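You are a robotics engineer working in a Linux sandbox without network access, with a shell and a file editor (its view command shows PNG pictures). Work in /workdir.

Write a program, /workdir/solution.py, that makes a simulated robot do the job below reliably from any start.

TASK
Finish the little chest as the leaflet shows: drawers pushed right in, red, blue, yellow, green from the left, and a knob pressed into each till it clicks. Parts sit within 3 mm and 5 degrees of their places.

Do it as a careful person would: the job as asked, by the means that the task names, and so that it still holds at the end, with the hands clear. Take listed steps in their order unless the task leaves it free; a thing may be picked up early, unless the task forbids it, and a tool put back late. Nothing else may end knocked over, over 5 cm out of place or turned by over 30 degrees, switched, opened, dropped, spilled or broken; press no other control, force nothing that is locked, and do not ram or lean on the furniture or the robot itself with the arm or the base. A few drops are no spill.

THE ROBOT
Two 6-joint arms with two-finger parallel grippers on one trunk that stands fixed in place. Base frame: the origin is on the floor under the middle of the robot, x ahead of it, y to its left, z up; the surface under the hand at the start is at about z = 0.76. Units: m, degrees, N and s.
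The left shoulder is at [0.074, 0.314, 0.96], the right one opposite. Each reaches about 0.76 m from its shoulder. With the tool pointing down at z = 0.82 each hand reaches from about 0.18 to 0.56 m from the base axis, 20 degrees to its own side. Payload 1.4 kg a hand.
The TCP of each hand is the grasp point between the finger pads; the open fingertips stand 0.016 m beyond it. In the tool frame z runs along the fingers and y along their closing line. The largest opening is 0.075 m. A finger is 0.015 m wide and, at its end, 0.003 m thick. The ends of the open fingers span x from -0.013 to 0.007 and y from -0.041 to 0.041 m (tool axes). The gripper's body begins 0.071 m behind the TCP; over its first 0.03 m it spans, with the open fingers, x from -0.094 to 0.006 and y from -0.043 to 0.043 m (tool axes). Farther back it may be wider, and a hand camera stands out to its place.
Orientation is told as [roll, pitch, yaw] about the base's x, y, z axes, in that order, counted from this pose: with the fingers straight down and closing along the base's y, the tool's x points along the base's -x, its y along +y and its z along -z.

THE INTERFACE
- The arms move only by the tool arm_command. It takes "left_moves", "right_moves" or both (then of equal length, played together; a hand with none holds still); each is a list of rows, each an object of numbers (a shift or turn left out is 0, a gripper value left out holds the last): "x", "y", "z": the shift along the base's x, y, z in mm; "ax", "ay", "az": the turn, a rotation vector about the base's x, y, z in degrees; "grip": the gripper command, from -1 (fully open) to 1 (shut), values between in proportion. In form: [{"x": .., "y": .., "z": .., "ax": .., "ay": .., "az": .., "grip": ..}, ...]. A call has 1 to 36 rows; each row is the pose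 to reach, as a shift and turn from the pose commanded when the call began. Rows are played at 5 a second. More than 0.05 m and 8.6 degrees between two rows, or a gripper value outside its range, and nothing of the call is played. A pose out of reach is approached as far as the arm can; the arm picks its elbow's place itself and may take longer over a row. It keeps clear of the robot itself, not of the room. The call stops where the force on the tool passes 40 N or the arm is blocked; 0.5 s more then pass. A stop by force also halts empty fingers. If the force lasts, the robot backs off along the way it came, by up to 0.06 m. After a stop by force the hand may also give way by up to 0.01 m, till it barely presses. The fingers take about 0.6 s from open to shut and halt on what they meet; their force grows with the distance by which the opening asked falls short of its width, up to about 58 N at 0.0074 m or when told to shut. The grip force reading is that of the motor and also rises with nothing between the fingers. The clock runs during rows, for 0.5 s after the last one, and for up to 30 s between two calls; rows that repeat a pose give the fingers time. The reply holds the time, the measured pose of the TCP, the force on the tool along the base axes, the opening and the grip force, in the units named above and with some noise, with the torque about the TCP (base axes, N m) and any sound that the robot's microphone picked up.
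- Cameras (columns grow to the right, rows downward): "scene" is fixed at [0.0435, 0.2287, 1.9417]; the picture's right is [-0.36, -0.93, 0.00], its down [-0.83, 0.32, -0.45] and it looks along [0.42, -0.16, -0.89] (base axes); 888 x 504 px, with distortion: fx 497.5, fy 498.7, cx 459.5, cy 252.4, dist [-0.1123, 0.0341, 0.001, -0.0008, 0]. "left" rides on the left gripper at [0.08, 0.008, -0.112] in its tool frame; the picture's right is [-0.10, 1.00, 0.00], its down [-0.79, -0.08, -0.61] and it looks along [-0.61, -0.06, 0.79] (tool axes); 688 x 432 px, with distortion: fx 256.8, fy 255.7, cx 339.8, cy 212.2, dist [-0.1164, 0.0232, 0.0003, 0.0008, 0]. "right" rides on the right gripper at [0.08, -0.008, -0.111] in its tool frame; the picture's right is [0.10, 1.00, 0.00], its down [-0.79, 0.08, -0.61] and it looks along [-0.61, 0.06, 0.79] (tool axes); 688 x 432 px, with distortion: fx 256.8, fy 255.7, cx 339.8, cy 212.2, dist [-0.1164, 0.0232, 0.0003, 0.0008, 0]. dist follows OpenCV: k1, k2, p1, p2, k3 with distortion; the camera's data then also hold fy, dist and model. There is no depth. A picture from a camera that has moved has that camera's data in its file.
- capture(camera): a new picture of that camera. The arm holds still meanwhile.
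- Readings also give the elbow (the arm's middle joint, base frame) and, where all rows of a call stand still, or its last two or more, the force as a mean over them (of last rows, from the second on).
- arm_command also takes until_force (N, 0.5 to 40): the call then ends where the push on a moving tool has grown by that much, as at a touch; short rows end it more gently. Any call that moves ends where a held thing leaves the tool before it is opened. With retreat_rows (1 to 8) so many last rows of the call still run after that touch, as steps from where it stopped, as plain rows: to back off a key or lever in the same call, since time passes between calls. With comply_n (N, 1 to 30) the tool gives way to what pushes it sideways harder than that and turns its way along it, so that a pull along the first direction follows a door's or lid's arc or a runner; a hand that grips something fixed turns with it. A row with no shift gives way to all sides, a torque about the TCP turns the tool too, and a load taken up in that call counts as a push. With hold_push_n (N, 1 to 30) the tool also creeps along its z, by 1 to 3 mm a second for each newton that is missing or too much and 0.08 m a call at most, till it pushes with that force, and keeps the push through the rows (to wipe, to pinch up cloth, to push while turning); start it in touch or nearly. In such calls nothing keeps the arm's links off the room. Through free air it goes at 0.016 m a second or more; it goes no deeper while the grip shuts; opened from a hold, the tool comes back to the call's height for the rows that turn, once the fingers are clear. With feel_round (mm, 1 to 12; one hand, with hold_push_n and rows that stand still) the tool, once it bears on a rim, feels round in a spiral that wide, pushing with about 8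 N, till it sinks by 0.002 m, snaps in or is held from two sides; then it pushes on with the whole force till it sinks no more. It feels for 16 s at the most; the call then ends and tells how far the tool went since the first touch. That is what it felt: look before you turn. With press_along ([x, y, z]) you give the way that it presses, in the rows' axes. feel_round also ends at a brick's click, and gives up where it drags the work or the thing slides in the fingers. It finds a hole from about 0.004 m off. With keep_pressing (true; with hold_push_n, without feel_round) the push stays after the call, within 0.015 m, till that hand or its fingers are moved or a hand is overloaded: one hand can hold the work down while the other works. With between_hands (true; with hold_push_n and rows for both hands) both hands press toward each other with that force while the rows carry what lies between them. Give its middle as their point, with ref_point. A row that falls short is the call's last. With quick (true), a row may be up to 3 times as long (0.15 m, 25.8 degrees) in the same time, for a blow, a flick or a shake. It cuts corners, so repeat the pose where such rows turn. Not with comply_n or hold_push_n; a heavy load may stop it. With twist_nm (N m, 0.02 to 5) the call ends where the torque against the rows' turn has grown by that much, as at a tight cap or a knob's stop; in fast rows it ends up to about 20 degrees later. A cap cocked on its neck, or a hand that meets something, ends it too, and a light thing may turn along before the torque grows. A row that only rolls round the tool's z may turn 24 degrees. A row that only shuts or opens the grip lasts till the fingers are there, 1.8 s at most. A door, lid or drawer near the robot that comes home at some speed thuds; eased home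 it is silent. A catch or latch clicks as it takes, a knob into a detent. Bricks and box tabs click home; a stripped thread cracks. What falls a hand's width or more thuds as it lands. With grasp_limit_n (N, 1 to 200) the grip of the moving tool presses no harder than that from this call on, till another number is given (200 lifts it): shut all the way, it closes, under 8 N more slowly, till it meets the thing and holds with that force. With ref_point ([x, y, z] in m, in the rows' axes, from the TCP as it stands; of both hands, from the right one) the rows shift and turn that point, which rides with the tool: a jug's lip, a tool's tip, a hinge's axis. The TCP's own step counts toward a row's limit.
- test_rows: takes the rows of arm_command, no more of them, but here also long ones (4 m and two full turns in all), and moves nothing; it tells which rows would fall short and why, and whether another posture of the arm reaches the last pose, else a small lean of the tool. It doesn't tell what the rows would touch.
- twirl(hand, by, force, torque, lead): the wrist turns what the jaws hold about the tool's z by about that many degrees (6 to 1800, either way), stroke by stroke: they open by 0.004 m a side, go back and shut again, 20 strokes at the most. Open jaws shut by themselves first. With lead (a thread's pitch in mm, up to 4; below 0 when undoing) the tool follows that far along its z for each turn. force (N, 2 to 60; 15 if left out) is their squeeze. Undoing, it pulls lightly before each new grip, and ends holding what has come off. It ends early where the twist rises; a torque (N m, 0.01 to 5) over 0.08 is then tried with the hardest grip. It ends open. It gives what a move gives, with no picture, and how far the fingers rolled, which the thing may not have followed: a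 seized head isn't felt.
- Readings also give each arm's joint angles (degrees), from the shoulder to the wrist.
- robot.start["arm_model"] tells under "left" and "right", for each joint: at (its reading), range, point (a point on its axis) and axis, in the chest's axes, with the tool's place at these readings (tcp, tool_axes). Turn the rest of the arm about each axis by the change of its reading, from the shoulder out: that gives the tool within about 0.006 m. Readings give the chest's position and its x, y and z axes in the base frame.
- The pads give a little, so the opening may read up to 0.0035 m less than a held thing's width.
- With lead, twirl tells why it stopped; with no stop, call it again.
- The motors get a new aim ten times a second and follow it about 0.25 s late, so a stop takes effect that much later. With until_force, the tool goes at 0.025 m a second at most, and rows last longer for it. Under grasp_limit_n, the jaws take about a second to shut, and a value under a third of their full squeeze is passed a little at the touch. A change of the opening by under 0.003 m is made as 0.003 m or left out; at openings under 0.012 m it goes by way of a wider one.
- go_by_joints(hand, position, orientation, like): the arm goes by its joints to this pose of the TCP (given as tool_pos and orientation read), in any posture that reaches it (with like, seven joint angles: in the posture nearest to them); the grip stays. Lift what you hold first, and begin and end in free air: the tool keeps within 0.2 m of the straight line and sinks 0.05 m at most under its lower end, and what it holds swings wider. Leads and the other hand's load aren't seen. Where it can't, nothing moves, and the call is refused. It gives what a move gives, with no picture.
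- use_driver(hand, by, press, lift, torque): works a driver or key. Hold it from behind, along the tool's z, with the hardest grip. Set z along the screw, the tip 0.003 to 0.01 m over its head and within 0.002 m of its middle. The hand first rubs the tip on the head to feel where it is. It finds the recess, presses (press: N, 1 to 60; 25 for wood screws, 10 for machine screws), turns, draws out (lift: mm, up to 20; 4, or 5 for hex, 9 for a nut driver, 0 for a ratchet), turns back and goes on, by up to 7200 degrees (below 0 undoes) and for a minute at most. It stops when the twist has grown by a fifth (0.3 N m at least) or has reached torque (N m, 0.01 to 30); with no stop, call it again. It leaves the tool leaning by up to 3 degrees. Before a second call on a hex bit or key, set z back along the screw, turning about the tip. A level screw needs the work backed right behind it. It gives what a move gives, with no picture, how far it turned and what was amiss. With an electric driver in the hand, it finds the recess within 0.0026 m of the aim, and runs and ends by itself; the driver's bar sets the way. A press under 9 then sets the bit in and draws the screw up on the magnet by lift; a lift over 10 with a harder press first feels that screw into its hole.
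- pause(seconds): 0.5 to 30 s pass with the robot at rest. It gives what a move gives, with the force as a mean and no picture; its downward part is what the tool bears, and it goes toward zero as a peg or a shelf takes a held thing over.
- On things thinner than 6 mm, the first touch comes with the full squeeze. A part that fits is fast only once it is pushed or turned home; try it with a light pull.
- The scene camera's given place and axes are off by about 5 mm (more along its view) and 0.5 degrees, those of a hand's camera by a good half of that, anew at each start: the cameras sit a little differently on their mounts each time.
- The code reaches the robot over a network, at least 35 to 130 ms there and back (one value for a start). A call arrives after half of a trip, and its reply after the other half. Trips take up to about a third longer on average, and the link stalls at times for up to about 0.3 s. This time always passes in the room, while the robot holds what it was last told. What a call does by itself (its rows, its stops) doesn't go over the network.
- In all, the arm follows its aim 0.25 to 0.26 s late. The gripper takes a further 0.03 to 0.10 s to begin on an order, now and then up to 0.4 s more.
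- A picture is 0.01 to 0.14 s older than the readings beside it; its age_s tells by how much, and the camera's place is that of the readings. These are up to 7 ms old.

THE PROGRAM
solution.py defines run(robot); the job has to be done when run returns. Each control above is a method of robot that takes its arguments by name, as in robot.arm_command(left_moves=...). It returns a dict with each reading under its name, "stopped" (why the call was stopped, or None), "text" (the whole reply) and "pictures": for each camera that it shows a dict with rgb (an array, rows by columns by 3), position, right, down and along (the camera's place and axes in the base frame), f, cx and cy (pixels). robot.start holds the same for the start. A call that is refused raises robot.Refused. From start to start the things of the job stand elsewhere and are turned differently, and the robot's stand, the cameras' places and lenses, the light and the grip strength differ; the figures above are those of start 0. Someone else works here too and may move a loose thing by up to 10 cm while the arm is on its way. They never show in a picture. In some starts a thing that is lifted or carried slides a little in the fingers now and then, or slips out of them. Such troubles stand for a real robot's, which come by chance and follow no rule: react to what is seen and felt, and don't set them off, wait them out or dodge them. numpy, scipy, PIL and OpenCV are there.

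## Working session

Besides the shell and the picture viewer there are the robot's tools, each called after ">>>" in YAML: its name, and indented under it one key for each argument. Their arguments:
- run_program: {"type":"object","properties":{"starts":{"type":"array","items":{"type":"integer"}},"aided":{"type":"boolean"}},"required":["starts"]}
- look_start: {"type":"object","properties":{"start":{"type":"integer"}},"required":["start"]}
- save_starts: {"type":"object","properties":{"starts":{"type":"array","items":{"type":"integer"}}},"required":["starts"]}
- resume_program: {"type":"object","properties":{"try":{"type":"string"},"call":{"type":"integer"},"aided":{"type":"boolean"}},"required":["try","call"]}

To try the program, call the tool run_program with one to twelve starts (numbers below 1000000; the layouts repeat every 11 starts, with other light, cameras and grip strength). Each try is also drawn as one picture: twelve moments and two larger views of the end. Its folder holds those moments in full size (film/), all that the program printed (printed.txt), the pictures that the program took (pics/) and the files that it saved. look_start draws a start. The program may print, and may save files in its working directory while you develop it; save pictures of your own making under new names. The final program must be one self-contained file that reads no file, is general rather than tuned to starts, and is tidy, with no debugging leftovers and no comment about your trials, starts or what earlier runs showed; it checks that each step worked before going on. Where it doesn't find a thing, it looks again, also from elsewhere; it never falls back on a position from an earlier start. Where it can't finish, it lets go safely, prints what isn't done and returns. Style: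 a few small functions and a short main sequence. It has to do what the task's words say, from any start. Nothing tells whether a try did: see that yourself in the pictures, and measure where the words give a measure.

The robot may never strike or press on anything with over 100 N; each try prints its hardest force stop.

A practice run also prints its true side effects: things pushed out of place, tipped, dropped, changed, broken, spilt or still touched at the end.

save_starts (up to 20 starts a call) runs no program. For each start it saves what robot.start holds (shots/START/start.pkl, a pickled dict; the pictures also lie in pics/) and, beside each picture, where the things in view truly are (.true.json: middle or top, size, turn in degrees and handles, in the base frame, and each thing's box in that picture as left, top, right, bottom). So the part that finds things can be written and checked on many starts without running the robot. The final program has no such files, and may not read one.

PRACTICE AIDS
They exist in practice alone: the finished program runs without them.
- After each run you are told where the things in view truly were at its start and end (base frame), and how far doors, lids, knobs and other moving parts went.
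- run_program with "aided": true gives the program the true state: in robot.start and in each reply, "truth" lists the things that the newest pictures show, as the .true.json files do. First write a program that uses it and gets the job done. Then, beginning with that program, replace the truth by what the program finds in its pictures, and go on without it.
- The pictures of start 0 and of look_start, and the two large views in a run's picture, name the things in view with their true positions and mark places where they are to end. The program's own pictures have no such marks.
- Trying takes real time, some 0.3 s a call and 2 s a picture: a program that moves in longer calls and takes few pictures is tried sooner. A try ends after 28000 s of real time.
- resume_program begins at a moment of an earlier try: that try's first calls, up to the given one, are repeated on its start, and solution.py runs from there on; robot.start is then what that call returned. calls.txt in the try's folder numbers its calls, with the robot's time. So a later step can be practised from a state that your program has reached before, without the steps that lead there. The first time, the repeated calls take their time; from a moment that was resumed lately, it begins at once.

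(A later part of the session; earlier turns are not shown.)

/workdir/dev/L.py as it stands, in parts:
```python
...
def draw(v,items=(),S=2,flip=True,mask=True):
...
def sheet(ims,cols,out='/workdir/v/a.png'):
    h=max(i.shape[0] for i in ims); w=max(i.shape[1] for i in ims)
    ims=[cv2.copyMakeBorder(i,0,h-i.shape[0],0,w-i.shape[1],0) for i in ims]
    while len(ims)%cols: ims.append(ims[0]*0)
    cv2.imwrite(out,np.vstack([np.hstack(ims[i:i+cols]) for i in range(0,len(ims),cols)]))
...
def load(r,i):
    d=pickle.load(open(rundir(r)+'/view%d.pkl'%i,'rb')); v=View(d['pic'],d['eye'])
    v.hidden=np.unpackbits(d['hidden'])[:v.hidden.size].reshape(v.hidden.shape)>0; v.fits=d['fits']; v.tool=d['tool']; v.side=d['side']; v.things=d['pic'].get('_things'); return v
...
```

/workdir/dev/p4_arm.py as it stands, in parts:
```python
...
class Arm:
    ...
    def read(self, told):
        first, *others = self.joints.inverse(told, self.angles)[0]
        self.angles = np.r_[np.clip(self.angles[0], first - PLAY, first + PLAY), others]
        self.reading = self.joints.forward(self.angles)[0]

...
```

```bash
cd /workdir; cat dev/zdev.py dev/L.py dev/a6.py dev/x3.py; ls; ls dev; ls tries 2>/dev/null | tail -30
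```

```text
import sys as _sys, pickle as _pk, time as _tm, traceback as _tb, re as _re
np.set_printoptions(precision=1, suppress=True, linewidth=200)
_LOG = open('log.txt', 'w'); _N = {'call': 0, 'pic': 0}; _VIEWS = []; _Q = []; _TRUE = []
def _f(T): return '[%6.1f %6.1f %6.1f |%5.1f %5.1f %5.1f]' % (*T[:3, 3], *turn_of(T))
def _t(T):
    e = Rotation.from_matrix(T[:3, :3] @ tool((0, 0, 0), 0)[:3, :3].T).as_euler('xyz', degrees=True)
    return '[%6.1f %6.1f %6.1f |%5.1f %5.1f %5.1f]' % (*T[:3, 3], *e)
def log(*a): print(*a, file=_LOG, flush=True)
def _short(x):
    if isinstance(x, np.ndarray): return _f(x) if x.shape == (4, 4) else str(x) if x.size < 9 else 'arr'
    if isinstance(x, (tuple, list)): return '(' + ', '.join(map(_short, x)) + ')'
    if isinstance(x, Arm): return x.side
    if isinstance(x, (float, np.floating)): return '%.2f' % x
    return str(x) if isinstance(x, (str, int, bool, type(None), np.bool_)) else type(x).__name__
_play, _look, _locate, _follow, _vinit = Arm.play, Arm.look, View.locate, Arm.follow, View.__init__
def play(s, rows, **o):
    r = _play(s, rows, **o); _N['call'] += 1; s._r = r
    extra = [l for l in r['text'].split('\n') if not _re.match(r'(clock|left_|right_|chest |(left|right) joints allow)', l)]
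    log('  #%d t%.0f %s n%d %s w%.1f F%s %s %s %s' % (_N['call'], r['clock'], s.side[0], len(rows), _t(s.pose), s.opening, np.array(r[s.side + '_contact_force']), {k: v for k, v in o.items()} or '', r['stopped'] or '', ' / '.join(extra)[:400]))
    return r
def follow(s, path, *a, **o):
    q0, l0 = s.angles, s.lag; r = _follow(s, path, *a, **o); log('      miss', gap(path[-1], s.pose))
    _Q.append(dict(side=s.side, q0=q0, l0=l0, q1=s.angles, l1=s.lag, goal=s.angles_for(path[-1], s.angles)[0], prev=s.angles_for(path[-2], s.angles)[0] if len(path) > 1 else q0, n=len(path), o=o, call=_N['call']))
    return r
def vinit(s, picture, eye):
    _vinit(s, picture, eye); s._fits = []; s._pic = picture; s._id = len(_VIEWS); _VIEWS.append(s)
    for i, v in enumerate(_VIEWS[:-2]):
        if v is not None: _dump(v); _VIEWS[i] = None
def _dump(v):
    _pk.dump(dict(pic=v._pic, eye=v.eye, hidden=np.packbits(v.hidden), fits=v._fits, tool=getattr(v, '_tool', None), side=getattr(v, '_side', None)), open('view%d.pkl' % v._id, 'wb'))
def look(s, *a, **k):
    p0 = s.pose; v = _look(s, *a, **k); _N['call'] += 1
    v._fits = [('JIG', v.quality, np.eye(4))]; v._tool = s.pose; v._side = s.side
    log('  #%d view%d %s q%.2f %s moved by %s' % (_N['call'], v._id, s.side[0], v.quality, _t(s.pose), gap(p0, s.pose)))
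    things = v._pic.get('_things') or []
    if isinstance(things, dict): things = things.get('things', [])
    seen = set()
    for t in things:
        if t['name'] == 'drawer knob' or (t['name'].endswith(' drawer')):
            c = np.array(t['centre']) * 1000 - (_TRUE[0] if _TRUE else s.chest[:3, 3])
            if norm((c - s.pose[:3, 3]) * (0.5, 1, 1)) < 45 and tuple(c) not in seen: seen.add(tuple(c)); log('        truth', t['name'], c, 'yaw', t['yaw'] + 90, 'tilt', t['tilt'])
    return v
def locate(s, shape, *a, **k):
    q, T = _locate(s, shape, *a, **k)
    s._fits.append(([n for n, x in globals().items() if x is shape][0], q, T)); return q, T
Arm.play, Arm.look, View.locate, Arm.follow, View.__init__ = play, look, locate, follow, vinit
def _wrap(name, quiet):
    f = globals()[name]
    def g(*a, **k):
        if not quiet: log('>', name, _short(a))
        try: r = f(*a, **k)
        except Trouble as e: log('!', name, e); raise
        if r is not None and not (name in ('fit_drawer', 'fit_front') and r[0] < 0.3 and _sys._getframe(1).f_code.co_name == 'find_drawer'): log('    =' if quiet else '<', name, _short(r))
        return r
    globals()[name] = g
for _n, _x in list(globals().items()):
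    if type(_x) is type(log) and _n.split('_')[0] in ('fit', 'find', 'take', 'insert', 'push', 'press', 'see', 'put', 'carry', 'survey', 'search', 'check', 'mount', 'move', 'turn') and _n not in ('turn_of', 'fit_drawer_x'):
        _wrap(_n, _n.split('_')[0] in ('fit', 'find', 'see'))
_run = run
class _Robot:
    def __init__(s, r): s.r = r
    def __getattr__(s, n): return getattr(s.r, n)
    def capture(s, camera):
        r = s.r.capture(camera=camera)
        if camera == 'scene': _N['call'] += 1
        r['pictures'][camera]['_things'] = r.get('truth')
        return r
def run(robot):
    t0 = _tm.process_time(); _pk.dump(robot.start, open('start.pkl', 'wb'))
    try: _run(_Robot(robot))
    except Exception: log(_tb.format_exc()); print(_tb.format_exc()[-600:])
    _pk.dump(_Q, open('moves.pkl', 'wb')); log('cpu', _tm.process_time() - t0)
    for v in _VIEWS:
        if v is not None: _dump(v)
def true_origin(n):
    x = 508.9 if n % 11 in (1, 5, 6) else 458.9
    y = {0: 80, 2: 80, 8: 30, 3: -70, 4: -120, 5: -120}.get(n % 11, -20)
    _TRUE[:] = [np.array([x, y, 800.])]
def start_number():
    import os
    return int(_re.search(r'start(\d+)', os.getcwd()).group(1))
def rebench(robot, path):
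    b = Bench.__new__(Bench); b.robot, b.drawers = robot, {}; b.arms = revive(robot, path); return b
def revive(robot, path):
    class R: pass
    r = R(); r.start = _pk.load(open(path, 'rb'))
    arms = [Arm(r, side) for side in ("left", "right")]
    chest = find_chest(r.start["pictures"]["scene"])
    now = robot.pause(seconds=0.5)
    for arm in arms:
        arm.robot, arm.chest = robot, chest
        arm.angles = np.delete(now[arm.side + '_joint angles'], 2); arm.note(now)
    return arms
import pickle, time, json, sys, glob, os
for _f in ('p1_base','p2_shapes','p3_view','p4_arm','p5_find','p6_task'):
    if os.path.exists('/workdir/dev/%s.py'%_f): exec(compile(open('/workdir/dev/%s.py'%_f).read(),_f,'exec'))
np.set_printoptions(precision=1,suppress=True,linewidth=160)
def fmt(T): return '[%6.1f %6.1f %6.1f |%5.1f %5.1f %5.1f]'%(*T[:3,3],*turn_of(T))
def draw(v,items=(),S=2,flip=True,mask=True):
    im=cv2.resize(v.rgb[...,::-1],None,fx=S,fy=S,interpolation=cv2.INTER_CUBIC)
    if mask:
        c,_=cv2.findContours(cv2.resize(v.hidden.astype(np.uint8),im.shape[1::-1]),cv2.RETR_LIST,cv2.CHAIN_APPROX_SIMPLE); cv2.drawContours(im,c,-1,(255,0,255))
    for m,T in items:
        P,D=v.pieces(m,T,v.hidden)
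        if not len(P): continue
        a=(v.project(apply(T,P-D))+.5)*S-.5; b=(v.project(apply(T,P+D))+.5)*S-.5
        for x,y in zip(a,b): cv2.line(im,tuple(np.round(x*16).astype(int)),tuple(np.round(y*16).astype(int)),(0,255,255) if m is JIG else (255,255,0),1,cv2.LINE_AA,4)
    return im[::-1,::-1].copy() if flip else im
def sheet(ims,cols,out='/workdir/v/a.png'):
    h=max(i.shape[0] for i in ims); w=max(i.shape[1] for i in ims)
    ims=[cv2.copyMakeBorder(i,0,h-i.shape[0],0,w-i.shape[1],0) for i in ims]
    while len(ims)%cols: ims.append(ims[0]*0)
    cv2.imwrite(out,np.vstack([np.hstack(ims[i:i+cols]) for i in range(0,len(ims),cols)]))
def shot(s): return pickle.load(open(f'/workdir/shots/{s}/start.pkl','rb'))
def truth(s): return json.load(open(f'/workdir/shots/{s}/pics/000_scene.true.json'))['things']
def true_chest(s):
    for t in truth(s):
        if 'drawer' in t['name'] and t['name'].split()[0] in COLOURS:
            dy={'red':-200,'blue':-285,'yellow':200,'green':285}[t['name'].split()[0]]
            return pose((t['centre'][0]*1000+40.9,t['centre'][1]*1000-dy,800))
def rundir(r): return sorted(glob.glob('/workdir/runs/%s*'%r))[-1]
def load(r,i):
    d=pickle.load(open(rundir(r)+'/view%d.pkl'%i,'rb')); v=View(d['pic'],d['eye'])
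    v.hidden=np.unpackbits(d['hidden'])[:v.hidden.size].reshape(v.hidden.shape)>0; v.fits=d['fits']; v.tool=d['tool']; v.side=d['side']; v.things=d['pic'].get('_things'); return v
def show(r,ids,S=1.2,cols=2,crop=None,over=True):
    ims=[]
    for i in ids:
        v=load(r,i); best={}
        for n,q,T in v.fits:
            if n not in best or q>best[n][0]: best[n]=(q,T)
        im=draw(v,[(globals()[n],T) for n,(q,T) in best.items() if over],S,flip=v.side is not None,mask=False)
        if crop: im=im[int(crop[1]*S):int(crop[3]*S),int(crop[0]*S):int(crop[2]*S)].copy()
        cv2.putText(im,str(i),(5,22),0,.7,(0,0,255),2); ims.append(im)
    sheet(ims,cols)
exec(open('/workdir/dev/L.py').read())
ims=[]
for i in range(26,35):
    v=load('017',i); t=time.time(); find_loose_knob(v); t=time.time()-t
    fits=sorted(v.all[1:],key=lambda f:-f[0]); groups=[]
    for q,T in fits:
        g=[g for g in groups if norm(v.project(g[0][1][:3,3])-v.project(T[:3,3]))<12]
        if g: g[0].append((q,T))
        else: groups.append([(q,T)])
    d=lambda q,T:'%.2f(%4.0f %4.0f %3.0f y%4.0f p%3.0f)'%(q,*T[:3,3],yaw_of(T),-np.degrees(np.arcsin(T[2,0])))
    print(i,'%.1fs'%t,' '.join(d(*g[0]) for g in sorted(groups,key=lambda g:-g[0][1][1,3])))
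    if i in (27,30):
        im=draw(v,[(KNOB,g[0][1]) for g in groups],2); m=cv2.resize((cream(v)&~v.hidden).astype(np.uint8),im.shape[1::-1])[::-1,::-1]>0; im[m]=im[m]*.6+(100,0,0); ims.append(im[250:650])
sheet(ims,1)


def run(robot):
    n = start_number(); true_origin(n); rng = np.random.default_rng(n)
    bench = rebench(robot, '/workdir/runs/016_start%d/start.pkl' % n)
    for arm in bench.arms:
        if abs(arm.pose[1, 3]) < 200: arm.look(); arm.look()
    for colour, y, spot in zip(COLOURS, (210, 275, -275, -210), ((-56, 30), (-56, 150), (-120, -180), (-30, -80))):
        arm = bench.arm_for(tool((40, y, 36), 50), pusher(colour, 0))
        held = take_knob(arm, y)
        turn = pose(turn=(0, rng.uniform(-35, 0), rng.uniform(-35, 35)))
        arm.go(pose((-56, y, 36)) @ inv(held), pose((-56, spot[1] - 30 * np.sign(spot[1]), 40)) @ inv(held) @ np.eye(4))
        goal = pose((spot[0], spot[1], 40)) @ pose(turn=(0, rng.uniform(0, 30), rng.uniform(-35, 35))) @ inv(held)
        arm.go(goal, opening=40 if colour in ('red', 'yellow') else None); arm.grip(40)
        seat = pose((51.3, y, 31.6)); grasp = seat @ KNOB_GRASP
        arm.travel(moved(grasp, (-110, 0, 50)), moved(grasp, (-24, 0, 0)), opening=36)
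        log('EMPTY', fit_knob(arm.look(), seat, (1, 1.5, 1, 0.1, 0.1, 0.1))[0])
    for y in (-200, 0, 200):
        for outlook in (tool((-110, y, 110), 35), tool((-130, y, 130), 5), tool((-200, y, 130), -5)):
            arm = bench.arm_for(outlook); arm.travel(outlook)
            try: arm.look(); log('SURVEY')
            except Trouble as e: log(e)
dev
pics
runs
shots
solution.py
start0
v
L.py
a1.py
a2.py
a3.py
a4.py
a5.py
a6.py
e1.py
e2.py
e3.py
e4.py
kin.py
kl.py
lib0.py
m1.py
m2.py
m3.py
m4.py
m5.py
m6.py
m7.py
m8.py
m9.py
mk.sh
p1_base.py
p2_shapes.py
p3_view.py
p4_arm.py
p5_find.py
p6_task.py
poses3.pkl
poses3b.pkl
scene_eyes.pkl
seq.pkl
sl.py
t1.py
t2.py
t3.py
t4.py
t5.py
t6.py
view.py
vis0.py
vis1.py
x1.py
x2.py
x3.py
zdev.py
```

```bash
cd /workdir/dev; cat mk.sh; cat kl.py; ls ../runs | tail -30; cat ../runs/016_start8/log.txt | head -150
```

```text
#!/bin/bash
cd /workdir/dev
if [ "$1" = final ]; then cat p[1-9]_*.py > ../solution.py; else cat p[1-9]_*.py $@ zdev.py > ../solution.py; fi
python -m py_compile ../solution.py && rm -rf ../__pycache__; wc -l ../solution.py
import sys,re,glob
num=lambda s:re.findall(r'-?\d+\.?\d*',s)
for R in [d for a in sys.argv[1:] for d in sorted(glob.glob('/workdir/runs/%s*'%a))]:
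    out='== '+R.split('/')[-1]; n=0
    for l in open(R+'/log.txt'):
        l=l.rstrip()
        if re.search(r' view\d',l): view=re.search(r'view(\d+)',l).group(1)
        m=re.search(r'#(\d+) t(\d+) .* w(\d+\.\d) F\[(.*?)\]',l)
        if m:
            call,t,w,F=m.groups(); F=num(F); k=k+1 if 'k' in dir() else 0
            if 'snap' in l: out+=' snap%d(%s,%s)'%(k,F[0],F[2])
            elif 'heard' in l or 'stopped' in l: out+=' #%s<%s>'%(call,l[l.index(']',l.index('F['))+1:].strip()[:70])
        if l.startswith('> insert_'): out+='\n %s %s %s v%s:'%(l[9:10],l.split('(')[1][0],l.split(', ')[1][:3],view); n=0
        elif l.startswith('line miss'): last=num(l)[1:3]; n+=1
        elif l.startswith('depth'): out+=' [n%d %s>%.1f]'%(n,','.join(last),float(l.split()[1])); n=0; k=0
        elif l.startswith('< press False'): out+=' NOSNAP'
        elif l.startswith('! '):
            if l.split(' ',2)[2]!=globals().get('prev'): out+=' !#%s v%s %s'%(call,view,l.split(' ',2)[2])
            prev=l.split(' ',2)[2]
        elif l.startswith('Traceback'): out+=' TRACEBACK'
        if not l.startswith('! '): prev=None
    print(out,'\n t',t,'calls',call)
002_start1
003_start7
004_start7
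005_start7
005_start9
006_start9
007_start7
008_start7
009_start7
010_start0
011_start0
011_start1
011_start3
011_start5
012_start5
013_start5
015_start5
016_start10
016_start12
016_start14
016_start16
016_start2
016_start4
016_start6
016_start8
017_start8
    = find_chest [ 449.1   26.7  800.8 |  0.0   0.0  -0.0]
  #1 t7 l n4 [ -53.4  273.1  128.1 |  0.4   0.3  -0.5] w74.9 F[ 0.   0.8 -1.2]   
      miss [-1.3  0.  -0.7  0.   0.4  0. ]
  #2 t8 r n4 [ -56.2 -326.3  128.2 | -0.4   1.0   0.6] w74.9 F[ 0.3  0.7 -2.1]   
      miss [-1.3 -0.  -0.4 -0.   0.3  0. ]
  #3 t11 r n10 [ -89.4 -450.0  139.9 | -0.0 -20.2   0.3] w74.9 F[ 2.  -0.7  0.1]   
      miss [ 0.6  0.  -0.1  0.  -0.2  0.3]
  #4 t14 l n13 [-109.3  170.3  111.6 | -0.0 -35.3   0.1] w74.9 F[ 2.  -0.6  0.8]   
      miss [ 0.7  0.3  1.6  0.  -0.3  0.1]
  #5 view3 l q0.87 [-118.3  169.1  115.1 |  3.1 -35.3  -3.0] moved by [-9.  -1.2  3.6  2.6 -0.  -1.3]
    = fit_drawer (0.85, [ -74.2 -200.8   21.5 |  0.3   0.3   0.0])
    = fit_drawer (0.47, [ -85.8 -224.0   21.4 |  0.0  -0.0  30.4])
    = fit_drawer (0.82, [ -74.7 -200.5   21.6 |  0.2   0.3  -0.9])
    = find_drawer [ -74.2 -200.8   21.5 |  0.3   0.3   0.0]
    = fit_drawer (0.94, [ -74.7  200.2   22.1 | -0.1   0.2  -0.2])
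    = fit_drawer (0.90, [ -74.7  200.2   22.1 | -0.0   0.2  -0.1])
    = fit_drawer (0.90, [ -74.7  200.2   22.1 | -0.1   0.1  -0.2])
    = find_drawer [ -74.7  200.2   22.1 | -0.1   0.2  -0.2]
    = fit_drawer (0.79, [ -74.3  285.5   21.8 |  0.1   0.4  -0.1])
    = fit_drawer (0.74, [ -74.3  285.5   21.7 |  0.2   0.4   0.0])
    = fit_drawer (0.38, [ -64.7  319.8   21.1 |  0.0   0.1 -53.1])
    = find_drawer [ -74.3  285.5   21.8 |  0.1   0.4  -0.1]
  #6 t22 l n17 [ -90.3  450.3  138.0 | -0.4 -19.9   0.4] w74.9 F[-1.5 -2.  -1.8]   
      miss [-0.3  0.3 -2.  -0.3  0.1  0.2]
  #7 t27 r n17 [-109.6 -170.0  109.3 | -0.5 -34.8   0.1] w74.9 F[-1.5 -1.1 -0.2]   
      miss [ 0.4  0.  -0.7 -0.4  0.2 -0.2]
  #8 view4 r q0.73 [-123.2 -167.3  120.4 | -0.4 -37.8   1.3] moved by [-13.6   2.7  11.1   0.2  -3.    1.3]
    = fit_drawer (0.83, [ -73.5 -200.4   21.6 |  0.1   0.0   0.4])
    = fit_drawer (0.78, [ -73.5 -200.4   21.6 |  0.1   0.0   0.5])
    = fit_drawer (0.77, [ -73.3 -200.3   21.4 | -0.0   0.0  -0.3])
    = find_drawer [ -73.5 -200.4   21.6 |  0.1   0.0   0.4]
    = fit_drawer (0.74, [ -72.7 -286.3   21.0 | -0.0   0.1   0.0])
    = fit_drawer (0.69, [ -72.6 -286.5   21.0 |  0.0   0.1   0.3])
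    = fit_drawer (0.69, [ -72.7 -286.2   21.0 | -0.1   0.2  -0.2])
    = find_drawer [ -72.7 -286.3   21.0 | -0.0   0.1   0.0]
    = fit_drawer (0.60, [ -73.4  201.4   21.2 | -0.1   0.2  -0.7])
    = fit_drawer (0.54, [ -73.8  200.6   21.4 | -0.1   0.2   0.2])
    = fit_drawer (0.45, [ -64.3  228.5   21.4 | -0.0  -0.0 -57.1])
    = find_drawer [ -73.4  201.4   21.2 | -0.1   0.2  -0.7]
> mount_drawer (Bench, red)
> move_drawer (Bench, red, True)
> take_drawer (right, red, [ -73.5 -200.4   21.6 |  0.1   0.0   0.4])
  #9 t34 r n7 [ -88.1 -200.0   70.1 |  0.3 -32.0   0.2] w70.0 F[-0.5  0.   2.1]   
      miss [ 1.4  0.4 -0.5  0.3  0.   0. ]
  #10 view5 r q0.73 [ -86.4 -202.1   69.8 | -0.0 -32.1   0.2] moved by [ 1.7 -2.  -0.3 -0.3 -0.1 -0.2]
    = fit_drawer (0.78, [ -74.3 -200.1   22.4 | -0.1   0.4  -0.1])
  #11 t37 r n4 [ -70.4 -199.3   27.5 | -0.1 -32.2   0.4] w70.0 F[-0.7  0.3  1.3]   
      miss [-0.1  0.9  1.1 -0.1 -0.2  0.4]
  #12 view6 r q0.72 [ -70.4 -199.8   26.9 | -0.0 -32.1   0.4] moved by [ 0.  -0.5 -0.6  0.1  0.   0.1]
    = fit_drawer (0.74, [ -74.2 -200.5   22.1 |  0.0   1.1  -0.1])
  #13 t39 r n2 [ -70.8 -199.4   26.9 |  0.1 -32.1   0.5] w53.5 F[-1.1  0.1  2.5]   
< take_drawer [   5.4    0.0    2.2 |  0.9 -146.9  -0.4]
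> carry (right, [   5.4    0.0    2.2 |  0.9 -146.9  -0.4], 91.80, 39.30)
  #14 t44 r n21 [ -76.7   90.6   44.3 |  0.0 -33.2   0.4] w53.5 F[-2.4 -4.   0.2]   
      miss [-0.  -1.3  0.2 -0.1 -0.  -0.3]
> insert_drawer (right, red, [   5.4    0.0    2.2 |  0.9 -146.9  -0.4])
  #15 view7 r q0.69 [ -80.0   95.7   39.2 |  1.1 -32.7  -0.2] moved by [-3.3  5.2 -5.1  0.9  0.5 -0. ]
    = fit_drawer (0.70, [ -84.6   95.8   35.1 |  0.9   0.1  -0.2])
    = see_held_drawer [   6.1    0.0    1.0 |  0.8 -147.2  -0.3]
line miss [13.6 -3.7  5.5 -0.9 -0.1  0.2]
  #16 t46 r n3 [ -65.0   91.3   45.1 | -0.1 -32.6   0.7] w53.5 F[-3.3 -5.1 -1.1]   
      miss [ 1.4 -0.5  0.5 -0.1  0.2  0.1]
  #17 view8 r q0.73 [ -64.9   91.8   45.4 | -0.0 -32.3   0.6] moved by [ 0.2  0.5  0.4  0.1  0.3 -0.1]
    = fit_drawer (0.75, [ -68.7   91.7   41.2 | -0.0   1.2  -0.1])
    = see_held_drawer [   5.5   -0.0    1.5 |  0.9 -146.5  -0.3]
line miss [-2.2  0.2  0.7  0.  -1.2  0.1]
  #18 t52 r n24 [ -48.7   92.7   45.1 | -0.2 -32.1   0.7] w53.5 F[-3.  -4.5 -0.7]   
      miss [-1.8  1.  -0.4 -0.2  0.2 -0. ]
depth 13.418239913232995
  #19 t54 r n3 [ -38.4   93.0   44.6 | -0.1 -33.1   0.7] w53.5 F[-1.8 -1.6 -1.1]   
      miss [-2.2  1.1  1.  -0.1  0.4 -0. ]
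  #20 t55 r n2 [ -35.3   95.6   44.9 |  0.6 -33.9   0.4] w66.3 F[0.  1.6 0.6]   
  #21 t56 r n3 [ -75.6   95.0   42.3 | -0.0 -33.1   0.8] w66.3 F[3.2 4.5 0.9]   
      miss [-4.3 -0.6 -2.6 -0.5  0.9  0.1]
< insert_drawer [ -42.2   92.9   40.3 | -0.1   0.4  -0.0]
  #22 t63 r n32 [ -89.1 -450.1  142.1 |  0.1 -20.4  -0.2] w74.9 F[-1.5  1.2 -1.5]   
      miss [ 0.9 -0.1  2.1  0.1 -0.4 -0.1]
> push_drawer (left, red, [ -42.2   92.9   40.3 | -0.1   0.4  -0.0])
  #23 t68 l n22 [ -89.4   91.9   37.4 |  0.9 -55.1  -0.8] w74.9 F[0.1 0.3 1. ]   
      miss [-1.6  0.1  0.1  0.5 -0.1 -0.1]
  #24 t69 l n3 [ -70.7   92.0   37.4 | -0.0 -55.0   0.1] w24.1 F[-2.   0.5 -0.1]   
      miss [ 2.1  0.2  0.1 -0.  -0.   0.1]
  #25 view9 l q0.71 [ -70.6   91.0   36.5 |  0.7 -55.6   0.2] moved by [ 0.2 -1.  -0.9  0.4 -0.6  0.7]
  #26 t73 l n10 [ -15.6   92.2   35.1 |  0.1 -54.5  -0.0] w24.1 F[-2.6  0.6  0. ]   
      miss [-2.   0.4 -2.2  0.1  0.5  0.1]
  #27 t75 l n8 [ -70.2   93.5   70.4 | -0.2 -39.9   0.3] w24.1 F[ 0.3 -0.6 -2. ]   
      miss [-0.2  1.7  0.4 -0.1  0.1  0.2]
  #28 t76 l n2 [ -69.4   92.7   71.2 | -0.5 -39.9   0.8] w74.9 F[ 0.1  0.6 -1.3]   
  #29 view10 l q0.86 [ -70.5   91.3   71.4 | -0.7 -39.7   0.0] moved by [-1.1 -1.3  0.2 -0.1  0.1 -0.9]
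    = fit_front (0.89, [   0.6   92.3   39.2 | -0.0  -0.0   0.0])
< push_drawer [   0.6   92.3   39.2 | -0.0  -0.0   0.0]
> mount_drawer (Bench, blue)
> move_drawer (Bench, blue, True)
  #30 t83 l n24 [ -89.5  449.9  137.7 | -0.1 -20.1  -0.0] w74.9 F[-1.9 -1.8 -1.7]   
      miss [ 0.5 -0.1 -2.3 -0.1 -0.1 -0.1]
> take_drawer (right, blue, [ -72.7 -286.3   21.0 | -0.0   0.1   0.0])
  #31 t86 r n12 [ -88.8 -286.0   70.5 | -0.4 -31.4   0.2] w70.0 F[ 0.  -0.3  0.9]   
      miss [-0.1  0.2  0.5 -0.3  0.6 -0.1]
  #32 view11 r q0.79 [ -85.1 -293.1   76.6 | -2.4 -32.2   0.9] moved by [ 3.7 -7.1  6.2 -1.7 -0.7 -0.3]
    = fit_drawer (0.79, [ -74.7 -285.2   23.1 | -0.1   0.5  -0.1])
  #33 t88 r n4 [ -72.1 -284.7   25.6 |  0.1 -32.0   0.2] w70.0 F[1.1 0.8 1.7]   
      miss [-1.3  0.5 -1.5  0.1  0.   0.3]
  #34 view12 r q0.76 [ -71.5 -286.1   23.9 |  0.4 -32.0   0.2] moved by [ 0.6 -1.4 -1.7  0.2 -0.   0.2]
    = fit_drawer (0.80, [ -73.7 -285.8   21.8 | -0.1   1.2  -0.0])
  #35 t90 r n2 [ -71.4 -286.0   24.1 |  0.5 -32.0   0.2] w53.1 F[ 0.2 -0.4  1.3]   
< take_drawer [   3.2    0.0    0.7 |  0.4 -146.8  -0.9]
> carry (right, [   3.2    0.0    0.7 |  0.4 -146.8  -0.9], 30.60, 39.30)
  #36 t96 r n22 [ -77.6   28.1   41.0 |  0.0 -32.9   0.2] w53.1 F[-2.  -2.8  0. ]   
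      miss [ 0.1 -2.5 -0.7 -0.5  0.3 -0.3]
> insert_drawer (right, blue, [   3.2    0.0    0.7 |  0.4 -146.8  -0.9])
  #37 view13 r q0.71 [ -81.6   35.1   37.4 |  2.0 -32.4  -0.7] moved by [-4.   7.1 -3.6  1.7  0.5  0.2]
    = fit_drawer (0.76, [ -83.7   35.3   35.6 |  1.2   0.5   0.1])
    = see_held_drawer [   2.7    0.1    0.4 |  0.2 -147.1  -0.8]
line miss [12.7 -4.8  5.5 -1.2 -0.5 -0.1]
  #38 t98 r n3 [ -68.5   29.8   43.0 |  0.6 -33.2   0.1] w53.1 F[-3.9 -5.4  0.3]   
      miss [ 0.5 -0.7  0.8  0.  -0.3  0.1]
  #39 view14 r q0.73 [ -68.1   29.8   43.3 |  0.7 -33.1  -0.1] moved by [ 0.3 -0.   0.3  0.   0.2 -0.2]
    = fit_drawer (0.72, [ -70.0   29.8   41.5 |  0.0  -0.1  -0.2])
    = see_held_drawer [   2.6    0.0    0.5 |  0.3 -147.1  -0.8]
line miss [-1.   1.  -1.2 -0.   0.1  0.2]
  #40 t104 r n24 [ -52.0   30.2   42.2 |  0.6 -32.9   0.2] w53.1 F[-1.9 -1.9 -0.3]   
      miss [-1.9  0.4 -1.2 -0.1  0.2  0.3]
depth 12.107105485444336
  #41 t105 r n3 [ -38.6   31.3   41.3 |  0.7 -33.2   0.0] w53.1 F[-3.  -2.8 -0.5]   
      miss [-0.5  0.8  0.1  0.  -0.2 -0. ]
  #42 t106 r n2 [ -37.6   32.3   41.9 |  0.7 -33.2  -0.1] w66.3 F[-2.2 -1.4 -0.3]   
  #43 t108 r n3 [ -74.8   33.2   40.7 |  0.7 -33.3   0.1] w66.3 F[ 2.6  3.6 -0.7]   
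      miss [-1.2  0.9 -1.2 -0.  -0.1  0.2]
< insert_drawer [ -40.5   31.4   39.4 |  0.0  -0.2  -0.0]
  #44 t114 r n31 [ -89.5 -450.2  140.2 |  0.2 -19.8   0.0] w74.9 F[-1.9  1.2 -1.4]   
      miss [ 0.5 -0.2  0.2  0.2  0.2  0.1]
> push_drawer (left, blue, [ -40.5   31.4   39.4 |  0.0  -0.2  -0.0])
  #45 t120 l n25 [ -87.5   31.8   37.2 |  0.6 -55.0  -0.3] w74.9 F[-1.3 -0.2  1.8]   
      miss [-1.4  1.2 -0.1  0.4 -0.   0.2]
  #46 t121 l n3 [ -69.6   30.6   37.8 | -0.2 -54.7   0.1] w23.8 F[-3.   1.8  1.4]   
      miss [ 1.5 -0.   0.5 -0.1  0.3 -0.1]
  #47 view15 l q0.72 [ -68.5   32.2   38.7 |  0.2 -55.1   0.5] moved by [ 1.1  1.6  0.9  0.3 -0.4  0.8]
  #48 t124 l n10 [ -16.1   31.5   35.2 |  0.3 -54.7  -0.3] w23.8 F[-3.3  1.4  1.4]   
      miss [-2.5  0.9 -2.1  0.2  0.3 -0. ]
  #49 t127 l n8 [ -69.6   32.7   69.1 |  0.2 -40.3   0.2] w23.8 F[-0.3  0.2 -1.6]   
      miss [ 0.4  2.1 -0.9  0.1 -0.3  0.3]
  #50 t128 l n2 [ -69.7   32.1   69.6 | -0.0 -40.2   0.4] w74.6 F[-0.1  0.1 -0.6]   
  #51 view16 l q0.87 [ -70.5   30.5   69.7 | -0.2 -40.0  -0.4] moved by [-0.9 -1.6  0.2 -0.1  0.2 -0.9]
    = fit_front (0.80, [   0.7   30.6   39.2 | -0.0  -0.0   0.0])
< push_drawer [   0.7   30.6   39.2 | -0.0  -0.0   0.0]
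> mount_drawer (Bench, yellow)
> move_drawer (Bench, yellow, True)
> take_drawer (left, yellow, [ -74.7  200.2   22.1 | -0.1   0.2  -0.2])
  #52 t132 l n15 [ -92.7  200.0   69.4 |  0.1 -31.8  -0.5] w69.6 F[-0.6 -0.3  1.7]   
      miss [-2.  -0.3 -1.8  0.1  0.2 -0.3]
```

View /workdir/start0/pics/000_scene.png

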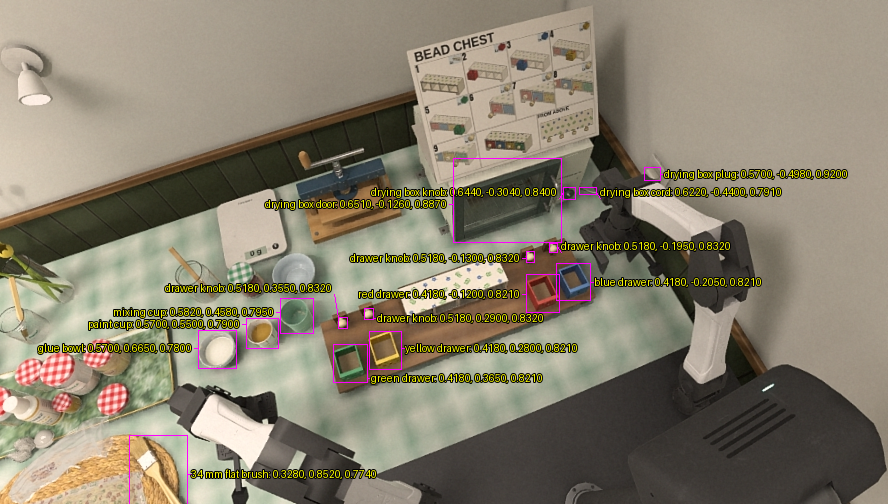

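```bash
cd /workdir/dev; cat > a7.py <<'EOF'
exec(open('/workdir/dev/L.py').read())
ims=[]
for i in (26,27,28,30,31,33):
    v=load('017',i)
    im=draw(v,[],1.2,mask=False); cv2.putText(im,str(i),(5,22),0,.7,(0,0,255),2); ims.append(im)
sheet(ims,2)
EOF
python a7.py
```

```text
(no output)
```

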